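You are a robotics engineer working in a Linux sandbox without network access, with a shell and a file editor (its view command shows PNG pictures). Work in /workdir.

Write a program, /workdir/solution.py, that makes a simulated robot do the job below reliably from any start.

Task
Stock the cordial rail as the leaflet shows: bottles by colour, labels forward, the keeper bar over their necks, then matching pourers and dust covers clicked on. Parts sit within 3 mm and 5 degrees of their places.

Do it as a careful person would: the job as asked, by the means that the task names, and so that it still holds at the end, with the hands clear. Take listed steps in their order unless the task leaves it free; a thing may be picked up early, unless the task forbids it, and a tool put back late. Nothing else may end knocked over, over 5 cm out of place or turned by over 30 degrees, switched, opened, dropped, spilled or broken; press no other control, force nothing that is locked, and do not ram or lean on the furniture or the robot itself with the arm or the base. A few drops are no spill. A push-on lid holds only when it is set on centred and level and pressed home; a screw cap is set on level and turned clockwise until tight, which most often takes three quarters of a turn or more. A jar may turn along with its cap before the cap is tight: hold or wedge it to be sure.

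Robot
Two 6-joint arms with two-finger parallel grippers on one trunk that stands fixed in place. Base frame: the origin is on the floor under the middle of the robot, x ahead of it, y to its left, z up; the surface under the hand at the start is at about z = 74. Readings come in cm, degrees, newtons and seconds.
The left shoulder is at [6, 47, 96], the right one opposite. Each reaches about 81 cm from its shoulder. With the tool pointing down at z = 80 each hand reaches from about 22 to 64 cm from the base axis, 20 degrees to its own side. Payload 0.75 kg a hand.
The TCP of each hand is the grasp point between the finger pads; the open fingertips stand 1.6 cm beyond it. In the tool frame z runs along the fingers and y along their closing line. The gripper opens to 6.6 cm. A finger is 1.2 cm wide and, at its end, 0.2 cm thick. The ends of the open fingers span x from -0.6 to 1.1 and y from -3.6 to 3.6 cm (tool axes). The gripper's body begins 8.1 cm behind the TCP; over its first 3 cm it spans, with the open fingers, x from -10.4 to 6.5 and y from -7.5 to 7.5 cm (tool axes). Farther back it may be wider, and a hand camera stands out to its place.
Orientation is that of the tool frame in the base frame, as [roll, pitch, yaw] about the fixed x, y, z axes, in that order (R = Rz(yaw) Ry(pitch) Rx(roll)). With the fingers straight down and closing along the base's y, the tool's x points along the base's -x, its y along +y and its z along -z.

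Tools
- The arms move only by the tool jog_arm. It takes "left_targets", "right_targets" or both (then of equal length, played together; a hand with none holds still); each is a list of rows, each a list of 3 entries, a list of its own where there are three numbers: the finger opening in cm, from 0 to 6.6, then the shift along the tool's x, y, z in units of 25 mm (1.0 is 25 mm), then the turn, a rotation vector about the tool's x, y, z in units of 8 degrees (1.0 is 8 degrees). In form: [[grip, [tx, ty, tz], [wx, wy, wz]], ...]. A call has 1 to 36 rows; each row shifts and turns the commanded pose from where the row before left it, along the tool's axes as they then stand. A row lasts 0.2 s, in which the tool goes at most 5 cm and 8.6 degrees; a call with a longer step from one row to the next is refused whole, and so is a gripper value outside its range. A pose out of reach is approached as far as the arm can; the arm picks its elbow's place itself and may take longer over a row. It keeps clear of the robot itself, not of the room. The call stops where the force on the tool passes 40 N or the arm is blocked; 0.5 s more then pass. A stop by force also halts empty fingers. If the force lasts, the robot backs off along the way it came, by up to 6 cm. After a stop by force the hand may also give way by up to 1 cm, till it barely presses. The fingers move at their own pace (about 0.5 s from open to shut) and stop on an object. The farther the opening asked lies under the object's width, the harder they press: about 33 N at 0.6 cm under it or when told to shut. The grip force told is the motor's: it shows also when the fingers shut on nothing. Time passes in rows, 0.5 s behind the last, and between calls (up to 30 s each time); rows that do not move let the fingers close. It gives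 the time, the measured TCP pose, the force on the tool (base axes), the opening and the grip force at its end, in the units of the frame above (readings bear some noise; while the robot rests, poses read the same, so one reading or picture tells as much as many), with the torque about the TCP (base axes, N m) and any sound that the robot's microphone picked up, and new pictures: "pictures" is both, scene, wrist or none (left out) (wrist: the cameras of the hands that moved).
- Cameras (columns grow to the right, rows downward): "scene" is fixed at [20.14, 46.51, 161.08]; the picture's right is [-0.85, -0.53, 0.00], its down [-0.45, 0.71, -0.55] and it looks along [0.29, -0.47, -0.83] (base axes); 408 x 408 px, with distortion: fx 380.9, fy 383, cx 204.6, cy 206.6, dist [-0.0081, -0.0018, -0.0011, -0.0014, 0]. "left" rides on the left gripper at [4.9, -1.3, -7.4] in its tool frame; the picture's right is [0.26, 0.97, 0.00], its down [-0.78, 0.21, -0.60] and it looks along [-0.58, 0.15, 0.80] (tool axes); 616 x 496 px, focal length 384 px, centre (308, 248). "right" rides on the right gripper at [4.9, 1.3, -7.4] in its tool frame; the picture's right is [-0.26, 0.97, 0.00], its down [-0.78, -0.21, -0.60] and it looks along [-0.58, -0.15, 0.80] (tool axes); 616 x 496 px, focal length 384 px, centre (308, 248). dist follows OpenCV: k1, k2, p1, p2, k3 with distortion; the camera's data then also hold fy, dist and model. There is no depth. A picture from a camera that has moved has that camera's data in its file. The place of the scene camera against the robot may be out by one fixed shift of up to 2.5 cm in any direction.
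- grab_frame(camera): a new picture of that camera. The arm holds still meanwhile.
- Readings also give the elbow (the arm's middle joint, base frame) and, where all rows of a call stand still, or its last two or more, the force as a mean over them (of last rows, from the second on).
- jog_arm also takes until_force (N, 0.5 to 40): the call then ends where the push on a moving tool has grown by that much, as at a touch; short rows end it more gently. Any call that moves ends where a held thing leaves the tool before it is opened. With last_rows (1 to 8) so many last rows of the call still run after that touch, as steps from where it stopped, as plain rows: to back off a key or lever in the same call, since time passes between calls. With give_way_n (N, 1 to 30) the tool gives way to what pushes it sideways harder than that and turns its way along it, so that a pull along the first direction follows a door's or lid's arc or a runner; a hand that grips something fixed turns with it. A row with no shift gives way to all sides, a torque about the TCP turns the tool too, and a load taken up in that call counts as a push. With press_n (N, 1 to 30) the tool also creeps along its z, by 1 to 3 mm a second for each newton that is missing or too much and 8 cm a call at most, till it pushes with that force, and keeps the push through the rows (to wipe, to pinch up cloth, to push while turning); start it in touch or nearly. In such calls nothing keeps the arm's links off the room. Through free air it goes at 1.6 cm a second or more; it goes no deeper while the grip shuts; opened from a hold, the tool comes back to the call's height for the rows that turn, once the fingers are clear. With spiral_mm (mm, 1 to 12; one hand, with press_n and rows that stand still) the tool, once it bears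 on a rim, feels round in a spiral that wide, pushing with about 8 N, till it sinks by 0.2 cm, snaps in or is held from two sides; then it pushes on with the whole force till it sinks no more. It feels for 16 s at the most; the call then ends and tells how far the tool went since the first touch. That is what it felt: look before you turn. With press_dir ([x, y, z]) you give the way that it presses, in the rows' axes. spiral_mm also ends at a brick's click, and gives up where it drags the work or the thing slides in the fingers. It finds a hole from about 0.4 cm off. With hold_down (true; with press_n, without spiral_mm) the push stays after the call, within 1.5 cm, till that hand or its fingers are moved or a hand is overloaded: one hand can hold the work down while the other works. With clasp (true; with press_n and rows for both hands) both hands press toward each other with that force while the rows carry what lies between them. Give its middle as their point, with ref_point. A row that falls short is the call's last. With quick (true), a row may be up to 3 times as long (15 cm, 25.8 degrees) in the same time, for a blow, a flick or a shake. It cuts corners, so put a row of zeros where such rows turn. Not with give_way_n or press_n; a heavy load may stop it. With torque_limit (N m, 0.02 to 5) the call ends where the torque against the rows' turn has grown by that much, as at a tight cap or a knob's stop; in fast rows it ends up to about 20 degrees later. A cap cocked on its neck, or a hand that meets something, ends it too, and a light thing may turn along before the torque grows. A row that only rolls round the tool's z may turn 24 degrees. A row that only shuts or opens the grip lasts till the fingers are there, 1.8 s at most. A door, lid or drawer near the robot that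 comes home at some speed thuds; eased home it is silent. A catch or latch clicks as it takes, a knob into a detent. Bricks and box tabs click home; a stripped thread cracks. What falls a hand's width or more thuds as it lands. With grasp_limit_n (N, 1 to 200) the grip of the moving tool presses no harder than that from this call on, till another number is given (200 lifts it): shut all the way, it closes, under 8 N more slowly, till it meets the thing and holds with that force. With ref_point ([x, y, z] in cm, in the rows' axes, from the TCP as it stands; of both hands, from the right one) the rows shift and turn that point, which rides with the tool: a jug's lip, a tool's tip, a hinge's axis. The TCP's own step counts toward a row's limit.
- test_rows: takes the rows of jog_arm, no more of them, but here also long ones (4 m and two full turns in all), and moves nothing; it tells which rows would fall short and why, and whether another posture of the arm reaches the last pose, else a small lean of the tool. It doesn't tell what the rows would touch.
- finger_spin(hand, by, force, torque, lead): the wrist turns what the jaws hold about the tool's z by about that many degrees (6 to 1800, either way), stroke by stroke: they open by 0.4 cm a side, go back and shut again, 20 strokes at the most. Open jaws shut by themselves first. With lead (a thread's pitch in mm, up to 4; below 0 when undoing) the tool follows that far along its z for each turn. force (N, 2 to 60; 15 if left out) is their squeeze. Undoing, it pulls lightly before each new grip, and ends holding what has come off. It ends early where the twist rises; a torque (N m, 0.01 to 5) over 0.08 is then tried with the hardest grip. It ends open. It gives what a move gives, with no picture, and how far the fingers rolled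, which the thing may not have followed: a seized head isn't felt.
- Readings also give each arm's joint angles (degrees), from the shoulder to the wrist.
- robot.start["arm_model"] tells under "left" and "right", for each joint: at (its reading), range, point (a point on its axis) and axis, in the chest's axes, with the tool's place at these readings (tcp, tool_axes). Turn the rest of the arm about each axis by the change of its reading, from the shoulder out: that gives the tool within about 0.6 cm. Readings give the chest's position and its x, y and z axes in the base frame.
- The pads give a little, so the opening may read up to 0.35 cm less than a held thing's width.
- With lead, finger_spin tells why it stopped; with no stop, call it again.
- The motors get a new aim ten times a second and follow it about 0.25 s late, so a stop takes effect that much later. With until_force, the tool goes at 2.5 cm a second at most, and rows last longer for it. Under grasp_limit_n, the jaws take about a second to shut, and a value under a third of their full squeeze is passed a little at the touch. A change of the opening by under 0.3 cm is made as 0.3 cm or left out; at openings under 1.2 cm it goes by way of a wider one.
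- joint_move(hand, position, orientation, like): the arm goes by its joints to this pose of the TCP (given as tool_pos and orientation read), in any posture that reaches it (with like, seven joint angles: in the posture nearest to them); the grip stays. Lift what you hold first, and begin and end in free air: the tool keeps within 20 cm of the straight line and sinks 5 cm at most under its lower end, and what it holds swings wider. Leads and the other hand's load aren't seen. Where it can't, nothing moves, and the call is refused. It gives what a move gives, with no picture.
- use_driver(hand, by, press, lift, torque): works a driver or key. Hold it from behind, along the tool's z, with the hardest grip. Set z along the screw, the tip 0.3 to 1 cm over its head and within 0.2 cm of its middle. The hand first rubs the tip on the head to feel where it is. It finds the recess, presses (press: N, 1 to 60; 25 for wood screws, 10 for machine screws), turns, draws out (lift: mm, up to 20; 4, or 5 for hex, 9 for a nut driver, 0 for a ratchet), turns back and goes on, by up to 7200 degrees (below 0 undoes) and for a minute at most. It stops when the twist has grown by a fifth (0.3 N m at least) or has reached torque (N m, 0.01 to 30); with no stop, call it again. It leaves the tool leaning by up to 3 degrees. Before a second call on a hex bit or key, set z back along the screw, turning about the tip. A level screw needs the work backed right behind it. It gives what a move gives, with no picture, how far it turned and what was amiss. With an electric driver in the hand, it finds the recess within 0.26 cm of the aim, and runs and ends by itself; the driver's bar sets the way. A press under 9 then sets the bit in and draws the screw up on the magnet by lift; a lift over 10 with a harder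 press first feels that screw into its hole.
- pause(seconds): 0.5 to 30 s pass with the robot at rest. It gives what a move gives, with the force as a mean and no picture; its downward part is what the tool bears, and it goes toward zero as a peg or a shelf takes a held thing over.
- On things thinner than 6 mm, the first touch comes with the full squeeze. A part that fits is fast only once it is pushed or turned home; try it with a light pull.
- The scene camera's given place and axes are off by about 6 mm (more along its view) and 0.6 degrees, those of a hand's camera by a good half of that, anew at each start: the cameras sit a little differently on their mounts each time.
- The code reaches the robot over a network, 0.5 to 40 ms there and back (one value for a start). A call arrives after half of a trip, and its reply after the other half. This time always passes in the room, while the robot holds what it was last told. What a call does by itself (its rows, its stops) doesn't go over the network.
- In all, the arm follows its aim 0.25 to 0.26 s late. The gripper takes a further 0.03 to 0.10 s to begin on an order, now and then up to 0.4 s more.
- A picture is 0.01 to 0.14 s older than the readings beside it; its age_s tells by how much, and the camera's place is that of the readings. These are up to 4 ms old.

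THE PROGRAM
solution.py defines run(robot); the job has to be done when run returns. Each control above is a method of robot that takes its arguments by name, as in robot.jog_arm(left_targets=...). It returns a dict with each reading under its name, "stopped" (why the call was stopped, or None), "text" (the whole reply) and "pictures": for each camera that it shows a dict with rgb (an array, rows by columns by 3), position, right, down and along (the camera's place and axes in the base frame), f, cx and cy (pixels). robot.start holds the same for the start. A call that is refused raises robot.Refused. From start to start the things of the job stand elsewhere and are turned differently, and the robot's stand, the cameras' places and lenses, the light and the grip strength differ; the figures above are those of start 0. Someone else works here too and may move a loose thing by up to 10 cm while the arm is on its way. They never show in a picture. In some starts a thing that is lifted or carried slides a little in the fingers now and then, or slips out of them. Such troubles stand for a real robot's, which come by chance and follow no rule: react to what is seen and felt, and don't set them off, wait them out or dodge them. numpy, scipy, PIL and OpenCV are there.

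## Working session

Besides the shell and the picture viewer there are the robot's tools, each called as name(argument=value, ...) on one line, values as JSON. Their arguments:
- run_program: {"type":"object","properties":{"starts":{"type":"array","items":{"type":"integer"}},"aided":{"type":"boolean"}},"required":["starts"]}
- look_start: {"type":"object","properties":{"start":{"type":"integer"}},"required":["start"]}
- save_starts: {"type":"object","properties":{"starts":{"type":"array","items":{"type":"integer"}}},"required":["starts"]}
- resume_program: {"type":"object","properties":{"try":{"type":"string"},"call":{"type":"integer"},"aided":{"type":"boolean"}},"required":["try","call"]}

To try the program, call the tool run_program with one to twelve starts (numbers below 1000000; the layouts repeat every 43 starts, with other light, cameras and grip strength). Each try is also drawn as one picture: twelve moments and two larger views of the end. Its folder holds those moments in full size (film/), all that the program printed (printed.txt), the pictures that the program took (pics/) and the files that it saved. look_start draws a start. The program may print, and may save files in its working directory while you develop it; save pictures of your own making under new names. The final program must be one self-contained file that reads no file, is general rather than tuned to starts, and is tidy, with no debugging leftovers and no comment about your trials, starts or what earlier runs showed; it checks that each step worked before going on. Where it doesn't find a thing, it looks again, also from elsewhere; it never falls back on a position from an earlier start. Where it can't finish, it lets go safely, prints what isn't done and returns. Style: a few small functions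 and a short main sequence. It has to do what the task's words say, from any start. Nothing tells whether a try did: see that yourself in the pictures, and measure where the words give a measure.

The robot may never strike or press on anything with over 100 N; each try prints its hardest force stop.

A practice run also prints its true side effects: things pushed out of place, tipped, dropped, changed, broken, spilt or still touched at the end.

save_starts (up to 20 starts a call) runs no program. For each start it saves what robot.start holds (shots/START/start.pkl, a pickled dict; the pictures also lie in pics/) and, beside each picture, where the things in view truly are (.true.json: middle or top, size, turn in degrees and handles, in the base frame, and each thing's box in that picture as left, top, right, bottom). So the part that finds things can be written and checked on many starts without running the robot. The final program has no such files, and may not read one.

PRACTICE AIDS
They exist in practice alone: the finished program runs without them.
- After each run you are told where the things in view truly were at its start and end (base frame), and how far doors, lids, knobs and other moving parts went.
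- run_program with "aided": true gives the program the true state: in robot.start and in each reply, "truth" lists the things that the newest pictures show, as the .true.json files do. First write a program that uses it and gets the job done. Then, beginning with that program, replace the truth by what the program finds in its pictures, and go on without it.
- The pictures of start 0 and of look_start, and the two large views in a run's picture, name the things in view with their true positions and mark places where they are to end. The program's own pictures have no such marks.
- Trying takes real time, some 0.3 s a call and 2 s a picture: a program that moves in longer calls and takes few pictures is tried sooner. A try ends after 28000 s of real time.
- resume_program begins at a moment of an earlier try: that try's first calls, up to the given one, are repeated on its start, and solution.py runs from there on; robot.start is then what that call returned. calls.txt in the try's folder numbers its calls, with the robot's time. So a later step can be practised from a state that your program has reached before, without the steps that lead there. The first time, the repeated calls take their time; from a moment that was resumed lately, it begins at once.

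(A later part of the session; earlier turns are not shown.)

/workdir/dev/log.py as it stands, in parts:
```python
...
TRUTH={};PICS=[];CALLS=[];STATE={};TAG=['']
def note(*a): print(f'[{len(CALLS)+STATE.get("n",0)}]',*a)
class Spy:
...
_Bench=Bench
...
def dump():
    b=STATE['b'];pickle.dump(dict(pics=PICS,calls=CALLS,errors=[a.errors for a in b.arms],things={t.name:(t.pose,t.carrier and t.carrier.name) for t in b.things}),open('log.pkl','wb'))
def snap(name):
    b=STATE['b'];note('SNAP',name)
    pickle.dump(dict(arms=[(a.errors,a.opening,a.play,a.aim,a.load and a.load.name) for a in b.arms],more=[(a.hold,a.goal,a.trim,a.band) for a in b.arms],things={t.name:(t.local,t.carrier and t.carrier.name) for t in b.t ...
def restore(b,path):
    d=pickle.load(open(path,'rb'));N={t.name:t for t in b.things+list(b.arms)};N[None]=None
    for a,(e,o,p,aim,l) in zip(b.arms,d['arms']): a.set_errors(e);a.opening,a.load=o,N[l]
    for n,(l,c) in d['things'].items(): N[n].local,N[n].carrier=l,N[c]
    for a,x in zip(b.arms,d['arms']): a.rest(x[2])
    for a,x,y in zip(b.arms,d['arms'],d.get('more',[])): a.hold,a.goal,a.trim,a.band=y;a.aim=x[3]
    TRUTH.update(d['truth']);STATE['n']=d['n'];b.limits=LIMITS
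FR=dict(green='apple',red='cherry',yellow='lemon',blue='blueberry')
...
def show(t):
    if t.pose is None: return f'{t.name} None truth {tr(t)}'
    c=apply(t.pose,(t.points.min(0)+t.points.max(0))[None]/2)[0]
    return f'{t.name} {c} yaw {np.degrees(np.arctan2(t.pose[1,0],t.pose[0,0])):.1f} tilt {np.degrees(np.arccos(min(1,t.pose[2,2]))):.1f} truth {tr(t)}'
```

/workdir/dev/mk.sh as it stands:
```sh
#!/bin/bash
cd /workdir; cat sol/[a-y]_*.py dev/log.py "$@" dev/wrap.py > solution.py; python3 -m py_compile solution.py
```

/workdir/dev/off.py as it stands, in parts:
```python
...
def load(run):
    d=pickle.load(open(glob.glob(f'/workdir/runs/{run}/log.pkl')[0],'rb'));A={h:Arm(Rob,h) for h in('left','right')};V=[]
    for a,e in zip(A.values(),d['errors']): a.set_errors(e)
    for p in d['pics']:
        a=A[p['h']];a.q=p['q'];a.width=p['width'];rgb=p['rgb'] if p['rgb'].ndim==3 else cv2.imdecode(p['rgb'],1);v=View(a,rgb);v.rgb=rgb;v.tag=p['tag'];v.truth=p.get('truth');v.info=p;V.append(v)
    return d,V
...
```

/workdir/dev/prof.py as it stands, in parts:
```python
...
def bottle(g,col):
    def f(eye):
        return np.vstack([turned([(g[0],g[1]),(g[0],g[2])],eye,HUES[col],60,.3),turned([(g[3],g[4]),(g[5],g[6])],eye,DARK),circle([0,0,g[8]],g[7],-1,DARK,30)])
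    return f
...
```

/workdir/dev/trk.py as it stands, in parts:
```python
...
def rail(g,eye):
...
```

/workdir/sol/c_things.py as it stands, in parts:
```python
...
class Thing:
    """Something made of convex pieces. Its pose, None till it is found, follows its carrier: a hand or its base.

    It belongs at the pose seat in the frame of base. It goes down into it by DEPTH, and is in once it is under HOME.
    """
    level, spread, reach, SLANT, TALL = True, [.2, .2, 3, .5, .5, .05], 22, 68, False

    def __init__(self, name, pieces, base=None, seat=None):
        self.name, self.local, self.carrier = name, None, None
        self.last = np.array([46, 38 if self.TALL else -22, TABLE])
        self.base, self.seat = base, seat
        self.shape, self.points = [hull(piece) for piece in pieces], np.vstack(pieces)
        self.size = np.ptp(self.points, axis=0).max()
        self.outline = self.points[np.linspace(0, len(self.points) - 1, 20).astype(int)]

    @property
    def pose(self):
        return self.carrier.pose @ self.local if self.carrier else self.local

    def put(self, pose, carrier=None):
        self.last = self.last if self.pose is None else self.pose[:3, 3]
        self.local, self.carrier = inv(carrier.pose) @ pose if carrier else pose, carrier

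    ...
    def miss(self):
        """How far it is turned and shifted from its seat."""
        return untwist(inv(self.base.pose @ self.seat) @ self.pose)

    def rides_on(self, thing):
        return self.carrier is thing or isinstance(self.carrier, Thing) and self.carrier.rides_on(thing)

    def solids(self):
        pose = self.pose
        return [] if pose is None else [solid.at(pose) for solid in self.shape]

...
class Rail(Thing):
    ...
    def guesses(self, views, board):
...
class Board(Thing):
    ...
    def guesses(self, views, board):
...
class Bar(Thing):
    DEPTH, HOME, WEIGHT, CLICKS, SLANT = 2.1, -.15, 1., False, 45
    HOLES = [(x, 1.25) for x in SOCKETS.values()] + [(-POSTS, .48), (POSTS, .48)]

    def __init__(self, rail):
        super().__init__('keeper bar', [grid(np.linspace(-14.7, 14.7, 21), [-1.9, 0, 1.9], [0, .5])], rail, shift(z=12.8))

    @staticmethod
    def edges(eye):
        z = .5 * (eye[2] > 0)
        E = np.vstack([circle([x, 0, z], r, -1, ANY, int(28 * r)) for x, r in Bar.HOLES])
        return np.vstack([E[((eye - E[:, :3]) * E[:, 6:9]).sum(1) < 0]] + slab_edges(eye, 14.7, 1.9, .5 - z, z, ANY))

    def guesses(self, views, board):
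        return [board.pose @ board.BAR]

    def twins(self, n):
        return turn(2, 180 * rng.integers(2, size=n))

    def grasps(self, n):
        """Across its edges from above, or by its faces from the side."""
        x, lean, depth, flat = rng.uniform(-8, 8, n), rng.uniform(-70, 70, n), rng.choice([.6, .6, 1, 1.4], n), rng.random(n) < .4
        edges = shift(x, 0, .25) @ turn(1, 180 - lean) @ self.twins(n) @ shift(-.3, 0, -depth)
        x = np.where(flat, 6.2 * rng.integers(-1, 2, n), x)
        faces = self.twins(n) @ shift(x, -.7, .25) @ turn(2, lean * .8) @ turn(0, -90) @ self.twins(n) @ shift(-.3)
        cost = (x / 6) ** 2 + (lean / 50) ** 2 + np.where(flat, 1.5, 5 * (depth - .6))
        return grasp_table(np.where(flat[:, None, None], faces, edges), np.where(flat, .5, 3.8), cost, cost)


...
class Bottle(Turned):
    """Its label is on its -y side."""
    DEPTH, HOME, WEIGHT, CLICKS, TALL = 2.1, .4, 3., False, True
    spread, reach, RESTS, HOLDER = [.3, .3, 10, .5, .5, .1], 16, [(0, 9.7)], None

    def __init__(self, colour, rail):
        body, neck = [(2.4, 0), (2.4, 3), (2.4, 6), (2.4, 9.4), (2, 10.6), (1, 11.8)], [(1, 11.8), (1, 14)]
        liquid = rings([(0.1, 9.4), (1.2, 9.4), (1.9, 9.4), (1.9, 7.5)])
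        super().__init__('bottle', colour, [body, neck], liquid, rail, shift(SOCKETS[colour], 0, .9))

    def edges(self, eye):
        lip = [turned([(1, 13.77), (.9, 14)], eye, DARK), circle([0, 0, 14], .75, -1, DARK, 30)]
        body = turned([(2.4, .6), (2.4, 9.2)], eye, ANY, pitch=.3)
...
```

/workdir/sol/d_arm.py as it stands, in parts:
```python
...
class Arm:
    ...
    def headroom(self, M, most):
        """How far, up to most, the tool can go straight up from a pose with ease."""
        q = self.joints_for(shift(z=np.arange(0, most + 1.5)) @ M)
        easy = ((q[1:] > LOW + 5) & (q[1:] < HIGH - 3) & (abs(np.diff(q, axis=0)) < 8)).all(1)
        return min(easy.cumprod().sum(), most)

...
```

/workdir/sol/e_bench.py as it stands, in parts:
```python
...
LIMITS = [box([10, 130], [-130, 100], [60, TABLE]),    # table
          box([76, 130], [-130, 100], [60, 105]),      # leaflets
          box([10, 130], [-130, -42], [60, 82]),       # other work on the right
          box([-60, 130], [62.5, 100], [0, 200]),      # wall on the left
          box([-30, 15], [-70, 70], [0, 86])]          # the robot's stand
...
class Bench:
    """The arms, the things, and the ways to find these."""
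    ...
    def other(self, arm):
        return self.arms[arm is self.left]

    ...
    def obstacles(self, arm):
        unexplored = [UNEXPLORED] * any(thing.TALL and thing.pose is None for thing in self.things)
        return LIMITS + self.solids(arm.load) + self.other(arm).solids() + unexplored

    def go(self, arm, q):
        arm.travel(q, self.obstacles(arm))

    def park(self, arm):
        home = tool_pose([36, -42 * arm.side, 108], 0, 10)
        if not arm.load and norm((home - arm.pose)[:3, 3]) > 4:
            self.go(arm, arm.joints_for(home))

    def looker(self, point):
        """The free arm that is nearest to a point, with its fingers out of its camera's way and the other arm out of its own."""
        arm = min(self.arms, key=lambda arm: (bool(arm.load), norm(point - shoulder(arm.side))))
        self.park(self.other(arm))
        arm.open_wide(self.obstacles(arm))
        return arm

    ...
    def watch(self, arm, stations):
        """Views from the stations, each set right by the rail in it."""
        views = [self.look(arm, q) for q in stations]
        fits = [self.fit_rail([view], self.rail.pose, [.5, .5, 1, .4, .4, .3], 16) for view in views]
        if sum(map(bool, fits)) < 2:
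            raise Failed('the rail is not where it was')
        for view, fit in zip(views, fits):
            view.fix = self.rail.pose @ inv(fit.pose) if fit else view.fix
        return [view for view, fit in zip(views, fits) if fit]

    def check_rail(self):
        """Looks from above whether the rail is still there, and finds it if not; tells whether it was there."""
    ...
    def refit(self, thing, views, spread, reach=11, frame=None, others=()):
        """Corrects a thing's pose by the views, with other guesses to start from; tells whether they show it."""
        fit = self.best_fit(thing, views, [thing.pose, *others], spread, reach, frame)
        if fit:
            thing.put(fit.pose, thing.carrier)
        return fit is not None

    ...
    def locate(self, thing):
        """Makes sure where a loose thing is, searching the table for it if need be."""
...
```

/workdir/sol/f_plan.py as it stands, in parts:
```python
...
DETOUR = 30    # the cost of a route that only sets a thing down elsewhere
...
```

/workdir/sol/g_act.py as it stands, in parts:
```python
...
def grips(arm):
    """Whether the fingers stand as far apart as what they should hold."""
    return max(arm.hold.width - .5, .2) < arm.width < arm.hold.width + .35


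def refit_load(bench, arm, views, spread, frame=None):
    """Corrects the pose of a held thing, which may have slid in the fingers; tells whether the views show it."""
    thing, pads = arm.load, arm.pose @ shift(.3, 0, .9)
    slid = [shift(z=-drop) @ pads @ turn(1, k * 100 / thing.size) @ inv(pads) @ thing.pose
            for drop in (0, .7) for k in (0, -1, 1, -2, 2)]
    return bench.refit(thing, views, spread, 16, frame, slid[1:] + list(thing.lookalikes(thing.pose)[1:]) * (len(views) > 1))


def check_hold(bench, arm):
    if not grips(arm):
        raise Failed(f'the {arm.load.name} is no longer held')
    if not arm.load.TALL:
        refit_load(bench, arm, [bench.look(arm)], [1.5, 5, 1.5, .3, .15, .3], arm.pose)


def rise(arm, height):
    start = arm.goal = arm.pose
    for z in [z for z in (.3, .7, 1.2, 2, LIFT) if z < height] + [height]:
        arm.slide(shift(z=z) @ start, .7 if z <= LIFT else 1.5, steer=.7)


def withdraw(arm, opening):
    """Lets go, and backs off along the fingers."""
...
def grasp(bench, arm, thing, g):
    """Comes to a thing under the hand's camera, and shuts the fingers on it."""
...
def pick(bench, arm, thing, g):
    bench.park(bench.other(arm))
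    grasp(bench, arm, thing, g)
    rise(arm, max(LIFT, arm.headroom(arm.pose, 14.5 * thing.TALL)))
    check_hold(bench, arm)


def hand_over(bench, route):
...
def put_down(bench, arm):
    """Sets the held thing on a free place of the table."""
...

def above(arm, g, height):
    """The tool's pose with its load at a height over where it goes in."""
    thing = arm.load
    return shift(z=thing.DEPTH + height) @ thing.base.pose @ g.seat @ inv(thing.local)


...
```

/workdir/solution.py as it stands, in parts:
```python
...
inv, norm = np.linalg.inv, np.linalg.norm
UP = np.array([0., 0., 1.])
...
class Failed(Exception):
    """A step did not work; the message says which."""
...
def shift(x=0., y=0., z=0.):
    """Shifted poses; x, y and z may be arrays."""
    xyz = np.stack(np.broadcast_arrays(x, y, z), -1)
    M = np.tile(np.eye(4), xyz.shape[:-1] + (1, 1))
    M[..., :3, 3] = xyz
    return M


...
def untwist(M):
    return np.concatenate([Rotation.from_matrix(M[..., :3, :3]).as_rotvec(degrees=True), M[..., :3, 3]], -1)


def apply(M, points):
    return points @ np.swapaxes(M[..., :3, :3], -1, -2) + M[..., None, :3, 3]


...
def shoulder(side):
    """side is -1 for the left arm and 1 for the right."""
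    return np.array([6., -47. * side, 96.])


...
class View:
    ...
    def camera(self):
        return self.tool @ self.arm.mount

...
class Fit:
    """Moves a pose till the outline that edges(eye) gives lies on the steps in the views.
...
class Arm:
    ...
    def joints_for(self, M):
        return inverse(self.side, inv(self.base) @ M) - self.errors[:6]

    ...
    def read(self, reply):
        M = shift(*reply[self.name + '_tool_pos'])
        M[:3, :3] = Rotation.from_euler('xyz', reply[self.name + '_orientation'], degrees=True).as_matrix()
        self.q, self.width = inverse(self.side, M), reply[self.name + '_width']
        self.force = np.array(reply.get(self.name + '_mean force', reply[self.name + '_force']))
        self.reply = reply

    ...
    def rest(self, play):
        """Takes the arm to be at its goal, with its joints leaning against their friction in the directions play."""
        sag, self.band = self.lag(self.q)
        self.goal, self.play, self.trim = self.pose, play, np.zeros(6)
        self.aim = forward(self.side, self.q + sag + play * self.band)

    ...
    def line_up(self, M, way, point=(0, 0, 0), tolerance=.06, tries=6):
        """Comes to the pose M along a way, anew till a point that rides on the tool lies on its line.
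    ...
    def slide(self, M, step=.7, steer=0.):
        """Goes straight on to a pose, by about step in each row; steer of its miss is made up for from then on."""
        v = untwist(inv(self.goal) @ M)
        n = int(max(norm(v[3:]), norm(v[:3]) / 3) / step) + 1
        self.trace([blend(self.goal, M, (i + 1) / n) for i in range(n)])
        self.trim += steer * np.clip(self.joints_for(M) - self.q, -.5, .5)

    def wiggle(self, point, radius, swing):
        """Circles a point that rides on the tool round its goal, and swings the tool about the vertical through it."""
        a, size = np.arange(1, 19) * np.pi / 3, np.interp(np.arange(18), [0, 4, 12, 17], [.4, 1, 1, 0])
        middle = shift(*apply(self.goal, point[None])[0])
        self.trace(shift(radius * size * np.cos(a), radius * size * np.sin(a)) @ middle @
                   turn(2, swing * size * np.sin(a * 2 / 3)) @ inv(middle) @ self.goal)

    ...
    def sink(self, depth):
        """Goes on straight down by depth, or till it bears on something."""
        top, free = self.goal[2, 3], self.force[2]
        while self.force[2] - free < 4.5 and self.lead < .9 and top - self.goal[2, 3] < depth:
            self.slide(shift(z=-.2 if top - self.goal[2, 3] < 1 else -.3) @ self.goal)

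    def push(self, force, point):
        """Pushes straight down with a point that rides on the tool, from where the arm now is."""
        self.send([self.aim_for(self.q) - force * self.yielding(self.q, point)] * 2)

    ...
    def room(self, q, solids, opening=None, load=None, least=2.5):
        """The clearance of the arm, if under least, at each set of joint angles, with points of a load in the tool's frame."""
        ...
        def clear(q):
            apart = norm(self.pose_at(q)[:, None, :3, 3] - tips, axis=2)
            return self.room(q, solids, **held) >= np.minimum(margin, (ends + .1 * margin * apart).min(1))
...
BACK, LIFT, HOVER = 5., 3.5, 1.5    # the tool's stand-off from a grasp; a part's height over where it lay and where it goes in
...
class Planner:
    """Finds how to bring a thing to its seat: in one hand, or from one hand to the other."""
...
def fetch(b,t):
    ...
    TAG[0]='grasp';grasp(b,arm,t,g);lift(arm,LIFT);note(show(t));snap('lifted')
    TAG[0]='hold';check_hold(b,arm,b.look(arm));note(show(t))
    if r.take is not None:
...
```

```bash
cd /workdir; python3 - <<'E'
import re
p='sol/g_act.py';s=open(p).read()
i=s.index('def above(arm, g, height):')
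s=s[:i]+'''def fetch(bench, thing):
    """Gets a thing into a hand in such a way that this hand can seat it; gives that arm."""
    if thing.carrier:
        check_hold(bench, thing.carrier)
    else:
        bench.locate(thing)
    route = Planner(bench, thing).route()
    if not thing.carrier:
        pick(bench, route.arm, thing, route.grasp)
    if route.cost >= DETOUR:
        put_down(bench, route.arm)
        raise Failed(f'the {thing.name} had to be set down for another grasp')
    if route.take is not None:
        hand_over(bench, route)
    thing.carrier.hold = route.grasp if route.take is None else route.take
    thing.seat = thing.carrier.hold.seat
    return thing.carrier


def above(arm, height):
    """The tool's pose with its load at a height over where it goes in."""
    thing = arm.load
    return shift(z=thing.DEPTH + height) @ thing.base.pose @ thing.seat @ inv(thing.local)


def carry(bench, arm):
    """Brings the held thing over its seat; a tall one comes down from above the rail's posts."""
    bench.park(bench.other(arm))
    extra = arm.headroom(above(arm, HOVER), 11 * arm.load.TALL)
    bench.go(arm, arm.joints_for(above(arm, HOVER + extra)))
    if not any(thing.rides_on(bench.rail) for thing in bench.things) and not bench.check_rail():
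        raise Failed('the rail has been moved')
    if extra:
        arm.line_up(above(arm, HOVER + extra - 1), -UP, tries=1)
        if not arm.sink(extra - 1, 1.):
            raise Failed(f'something is in the way of the {arm.load.name}')


def aim(bench, arm):
    """Lines the held thing up just over its seat, under the other hand's camera."""
    thing, watcher = arm.load, bench.looker(arm.pose[:3, 3])
    arm.line_up(above(arm, 1), -UP, thing.local[:3, 3], tries=1)
    stations = bench.stations(watcher, thing)
    for _ in range(3):
        views, stations = bench.watch(watcher, stations), stations[::-1]
        before = thing.pose
        if not refit_load(bench, arm, views, [3, 3, 8, .5, .5, .4] if thing.TALL else [3, 3, 1, .4, .4, .4]):
            raise Failed(f'the {thing.name} is not seen in the hand')
        step, change = untwist(inv(arm.goal) @ above(arm, .4)), untwist(inv(before) @ thing.pose)
        if norm(step[3:]) > 2 or norm(step[:3]) > 14:
            raise Failed(f'the {thing.name} has slid in the fingers')
        arm.line_up(above(arm, .4), -UP, thing.local[:3, 3])
        if norm(change[:3]) < 3.5 and norm(change[3:5]) < .4:
            break


def insert(arm):
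    """Lowers the held thing into its seat, feeling round where it bears on a rim."""
    thing, arm.clicked = arm.load, False
    arm.sink(thing.DEPTH + (.2 if thing.CLICKS else 1.2))
    lead = np.clip(arm.lead, .35, .7)
    for radius in (.15, .2, .3, .4):
        if thing.miss[5] > thing.HOME:
            radius = radius if thing.miss[5] > .6 else .15
            arm.wiggle(thing.local[:3, 3], radius, thing.SWING * radius)
            while arm.lead < lead - .12 and thing.miss[5] > -.5:
                arm.slide(shift(z=arm.lead - lead) @ arm.goal)
    if thing.miss[5] > max(thing.HOME + .3, .8):
        raise Failed(f'the {thing.name} did not go in')


def fasten(arm):
    """Pushes harder and harder till the held thing clicks, if it is one that does, and lets go of it."""
    thing = arm.load
    for force in range(6, 40, 3):
        if thing.CLICKS and not arm.clicked and norm(arm.force) < 33:
            arm.push(force, thing.local[:3, 3])
    thing.put(thing.pose, thing.base if arm.clicked or not thing.CLICKS else None)
    withdraw(arm, arm.hold.release)
    if not thing.carrier:
        raise Failed(f'the {thing.name} did not click')


def check_seat(bench, thing):
    """Looks whether a thing that was let go sits right; if not, it counts as loose again."""
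    arm = bench.looker(thing.pose[:3, 3])
    views = bench.watch(arm, bench.stations(arm, thing))
    if not bench.refit(thing, views, thing.PLAY, 11) or (abs(thing.miss) > thing.TOLERANCE).any():
        thing.put(thing.pose)
        raise Failed(f'the {thing.name} does not sit right')
    if not thing.TALL:
        thing.put(thing.base.pose @ thing.seat, thing.base)


def recover(bench):
    """After a failed step, forgets where a lost thing was and brings the hands clear."""
    for arm in sorted(bench.arms, key=lambda arm: bool(arm.load)):
        if arm.load and not grips(arm):
            arm.load.put(None)
            arm.load = None
        if arm.room(arm.q[None], bench.obstacles(arm))[0] < 1.2:
            if arm.load:
                rise(arm, arm.load.DEPTH + HOVER)
            else:
                withdraw(arm, arm.opening or arm.hold.width + 1.2)


# ------------------------------------------------------------------ the job

def attempt(bench, step, *args, tries=1):
    """Runs a step till it works; tells whether it did."""
    for _ in range(tries):
        try:
            step(bench, *args)
            return True
        except (Failed, bench.robot.Refused) as trouble:
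            print(f'{step.__name__}: {trouble}')
            if step is not recover:
                attempt(bench, recover, tries=2)
    return False


def seat(bench, thing):
    if thing.carrier is not thing.base:
        arm = fetch(bench, thing)
        carry(bench, arm)
        aim(bench, arm)
        insert(arm)
        fasten(arm)
    check_seat(bench, thing)


def free_hands(bench):
    for arm in bench.arms:
        if arm.load:
            put_down(bench, arm)
    for arm in bench.arms:
        bench.park(arm)


def stock(bench, things):
    """Seats the things, coming back to those that give trouble; gives those that do not sit."""
    waiting = list(things)
    for thing in things * 3:
        if thing in waiting and attempt(bench, seat, thing, tries=3):
            waiting.remove(thing)
        elif thing in waiting and not attempt(bench, free_hands, tries=3):
            break
    return waiting


def run(robot):
    bench = Bench(robot)
    undone = bench.things[2:]
    if attempt(bench, Bench.explore, tries=3):
        bottles = sorted(bench.bottles, key=lambda bottle: -norm(apply(bench.rail.pose, bottle.seat[None, :3, 3]) - shoulder(-1)))
        for group in (bottles, [bench.bar], bench.pourers, bench.covers):
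            waiting = stock(bench, group)
            undone = [thing for thing in undone if thing not in group or thing in waiting]
            if waiting:
                break
    attempt(bench, free_hands, tries=3)
    print('Not in place: ' + ', '.join(thing.name for thing in undone) if undone else 'The rail is stocked.')
'''
open(p,'w').write(s)
p='sol/c_things.py';s=open(p).read()
s=s.replace('''    It belongs at the pose seat in the frame of base. It goes down into it by DEPTH, and is in once it is under HOME.
    """
    level, spread, reach, SLANT, TALL = True, [.2, .2, 3, .5, .5, .05], 22, 68, False
''','''    It belongs at the pose seat in the frame of base. It goes down into it by DEPTH, and is in once it is under HOME.
    There it may be turned and shifted by about PLAY, and sits right if it is within TOLERANCE.
    """
    level, spread, reach, SLANT, SWING, TALL = True, [.2, .2, 3, .5, .5, .05], 22, 68, 0, False
    PLAY, TOLERANCE = [3, 3, .1, .3, .3, .3], [7, 7, 180, .45, .45, .35]
''')
s=s.replace('''    DEPTH, HOME, WEIGHT, CLICKS, SLANT = 2.1, -.15, 1., False, 45
''','''    DEPTH, HOME, WEIGHT, CLICKS, SLANT, SWING = 2.1, -.15, 1., False, 45, 4
    PLAY, TOLERANCE = [1.5, 1.5, 1, .3, .3, .4], [4, .9, 2, .35, .35, .25]
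''')
s=s.replace('''    DEPTH, HOME, WEIGHT, CLICKS, TALL = 2.1, .4, 3., False, True
''','''    DEPTH, HOME, WEIGHT, CLICKS, TALL = 2.1, .4, 3., False, True
    PLAY, TOLERANCE = [1, 1, 5, .3, .3, .2], [3, 3, 2.5, .35, .35, .3]
''')
open(p,'w').write(s)
p='sol/e_bench.py';s=open(p).read()
s=s.replace('''        if sum(map(bool, fits)) < 2:
            raise''','''        if sum(map(bool, fits)) < 2:
            self.check_rail()
            raise''')
open(p,'w').write(s)
E
cat > dev/trace.py <<'E'
_best=_Bench.best_fit
def best_fit(s,thing,views,guesses,spread,reach,frame=None,loose=False):
    p=thing.pose;f=_best(s,thing,views,guesses,spread,reach,frame,loose)
    if TAG[0]!='explore' and (not loose or f and (p is None or norm((f.pose-p)[:3,3])>.5)):
        if f is None:
            g=Fit(views,thing.edges,guesses[0],spread,reach,s.solids(thing),frame);note('  fit',thing.name,'NONE',g.count,round(g.share,2),'pic',len(PICS)-1)
        else: note('  fit',thing.name,f.count,round(f.share,2),*(('turn',untwist(f.pose@inv(p))[:3],'move',(f.pose-p)[:3,3]) if p is not None else ('NEW',f.pose[:3,3])),'pic',len(PICS)-1)
    return f
_Bench.best_fit=best_fit
def seatinfo(s):
    t=s.load
    return '' if not t or t.base.pose is None or norm(t.miss[3:])>6 else f'seat {untwist(t.pose@inv(t.base.pose@t.seat))[:3]} {(t.pose-t.base.pose@t.seat)[:3,3]}'
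def traced(name):
    f=getattr(Arm,name)
    def g(s,*a,**k):
        n=len(CALLS);p=s.pose;r=f(s,*a,**k)
        note('    ',s.name,name,len(CALLS)-n,'moved',(s.pose-p)[:3,3],'F',s.force.round(),'w',s.width,'miss',untwist(s.pose@inv(s.goal))[:3],(s.pose-s.goal)[:3,3],seatinfo(s));return r
    setattr(Arm,name,g)
for n in('line_up','slide','sink','push','grip','wiggle'): traced(n)
_fit_rail=_Bench.fit_rail
def fit_rail(s,views,pose,spread,reach):
    f=_fit_rail(s,views,pose,spread,reach);note('  anchor',*((f.count,round(f.share,2),untwist(inv(pose)@f.pose)) if f else ('NONE',)),'cam',views[0].camera[:3,3]);return f
_Bench.fit_rail=fit_rail
def desc(pose,G):
    M=pose@G;return f'tilt {np.degrees(np.arccos(-M[2,2])):.0f} cam {"over" if M[2,0]>0 else "under"} at {G[:3,3]}'
_route=Planner.route
def route(s):
    c=time.process_time();r=_route(s);t=s.thing
    note('ROUTE',t.name,round(r.cost,1),r.arm.name,'w',round(r.grasp.width,2),round(r.grasp.opening,2),round(r.grasp.release,2),desc(t.pose,r.grasp.pose),'->',desc(t.base.pose@r.take.seat,r.take.pose)+' PASSED' if r.take is not None else desc(t.base.pose@r.grasp.seat,r.grasp.pose) if r.cost<DETOUR else 'DETOUR','cpu',round(time.process_time()-c,1));return r
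Planner.route=route
import functools
def staged(f,snapped=False):
    @functools.wraps(f)
    def g(*a,**k):
        b=STATE['b'];old=TAG[0];TAG[0]=f.__name__
        t=next((x for x in a if isinstance(x,Thing)),None) or next((x.load for x in b.arms if x.load),None)
        try: r=f(*a,**k)
        except Failed as e:
            note('FAIL',f.__name__,e);raise
        finally: TAG[0]=old
        note('DONE',f.__name__,show(t) if t else '',*(['miss',t.miss] if f.__name__=='check_seat' else []),'t',round(time.time()-STATE['t0']))
        if f.__name__=='explore':
            for t in b.things: note('  ',show(t))
        if snapped: snap(f.__name__)
        return r
    return g
for n in('pick','hand_over','put_down','carry','aim','insert','fasten','check_seat','recover'): globals()[n]=staged(globals()[n],n in('pick','hand_over','aim','check_seat','recover','fasten'))
_Bench.explore=Bench.explore=staged(_Bench.explore,True)
_Bench.locate=staged(_Bench.locate)
_run=run
E
cat > dev/wrap.py <<'E'

def run(robot):
    import traceback
    out=sys.stdout;sys.stdout=open('out.txt','w',buffering=1);STATE['t0']=t0=time.time();c0=time.process_time()
    try: main(Spy(robot))
    except Exception as e:
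        traceback.print_exc(file=sys.stdout);print('ERR',repr(e)[:200],file=out)
    note('real',round(time.time()-t0),'cpu',round(time.process_time()-c0),'pics',len(PICS));dump()
    sys.stdout.close();sys.stdout=out
    L=open('out.txt').read().splitlines();print('\n'.join(l[:150] for l in L if ' FAIL' in l or 'MOVED' in l)[:900]);print('\n'.join(L[-2:]))
E
python3 - <<'E'
p='/workdir/dev/log.py';s=open(p).read()
s=s.replace(";b.limits=LIMITS","")
s=s.replace("truth=dict(TRUTH),n=len","seats={t.name:t.seat for t in b.things},truth=dict(TRUTH),n=len")
s=s.replace("    for a,x in zip(b.arms,d['arms']): a.rest(x[2])","    for n,m in d.get('seats',{}).items(): N[n].seat=m\n    for a,x in zip(b.arms,d['arms']): a.rest(x[2])")
open(p,'w').write(s)
E
cat > dev/t_e1.py <<'E'
def main(robot):
    b=Bench(robot);L,R=b.arms;restore(b,'/workdir/runs/033_start0/snap_349.pkl');b.bar.put(b.rail.pose@b.bar.seat,b.rail)
    for t in (b.pourers[3],b.covers[3]): attempt(b,seat,t,tries=2)
E
bash dev/mk.sh dev/trace.py dev/t_e1.py; python3 -m pyflakes solution.py 2>/dev/null | head
```

```text
(no output)
```

resume_program(try="033_start0", call=349, aided=true)

```text
start 0: the program ran to its end; ended at 810 s after 166 calls; force stops 0; side effects: none; picture: runs/035_start0/film.png
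truly, at the start (base frame, cm): cordial rail middle [46.6, 8.4, 81.1], turned 27.0 degrees; keeper bar middle [44.9, -12.8, 76.2], turned -5.0 degrees; apple cordial bottle middle [41.6, 39.7, 81.8], turned -82.0 degrees; cherry cordial bottle middle [51.7, 32.7, 81.8], turned -82.0 degrees; lemon cordial bottle middle [50.5, 41.0, 81.8], turned -82.0 degrees; blueberry cordial bottle middle [42.8, 31.4, 81.8], turned -82.0 degrees; green pourer middle [47.3, -19.5, 78.3], turned -95.0 degrees; green dust cover middle [38.5, -23.8, 75.5], turned 140.0 degrees; red pourer middle [35.3, -18.4, 78.3], turned -95.0 degrees; red dust cover middle [65.9, -24.7, 74.7], turned 26.0 degrees; yellow pourer middle [53.2, -20.1, 78.3], turned -95.0 degrees; yellow dust cover middle [43.6, -25.0, 75.5], turned -2.0 degrees; blue pourer middle [41.3, -19.0, 78.3], turned -95.0 degrees; blue dust cover middle [46.7, -25.7, 76.9], turned -95.0 degrees; pourer board middle [44.3, -19.2, 75.4], turned -95.0 degrees; bottle board middle [46.6, 36.2, 74.6], turned -82.0 degrees
truly, at the end (base frame, cm): cordial rail middle [46.6, 8.4, 81.1], turned 27.0 degrees; keeper bar middle [46.6, 8.4, 87.0], turned 27.0 degrees; apple cordial bottle middle [38.4, 4.0, 81.8], turned 33.0 degrees; cherry cordial bottle middle [43.8, 6.8, 81.8], turned 28.0 degrees; lemon cordial bottle middle [49.4, 9.7, 81.8], turned 34.0 degrees; blueberry cordial bottle middle [54.9, 12.6, 81.8], turned 66.0 degrees; red dust cover middle [65.9, -24.7, 74.7], turned 26.0 degrees; blue pourer middle [54.9, 12.6, 90.3], turned -149.0 degrees; blue dust cover middle [46.2, -4.8, 74.7], turned 151.0 degrees; pourer board middle [44.3, -19.3, 75.4], turned -95.0 degrees; cordial rail leaflet middle [83.1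, 17.9, 87.3], turned -75.0 degrees; bottle board middle [46.6, 36.2, 74.6], turned -82.0 degrees
[432] FAIL fasten the blue pourer did not click
[469] FAIL aim the rail is not where it was
[498] FAIL hand_over the blue dust cover is not where it was
[515] SNAP recover
[515] real 286 cpu 21 pics 27
```

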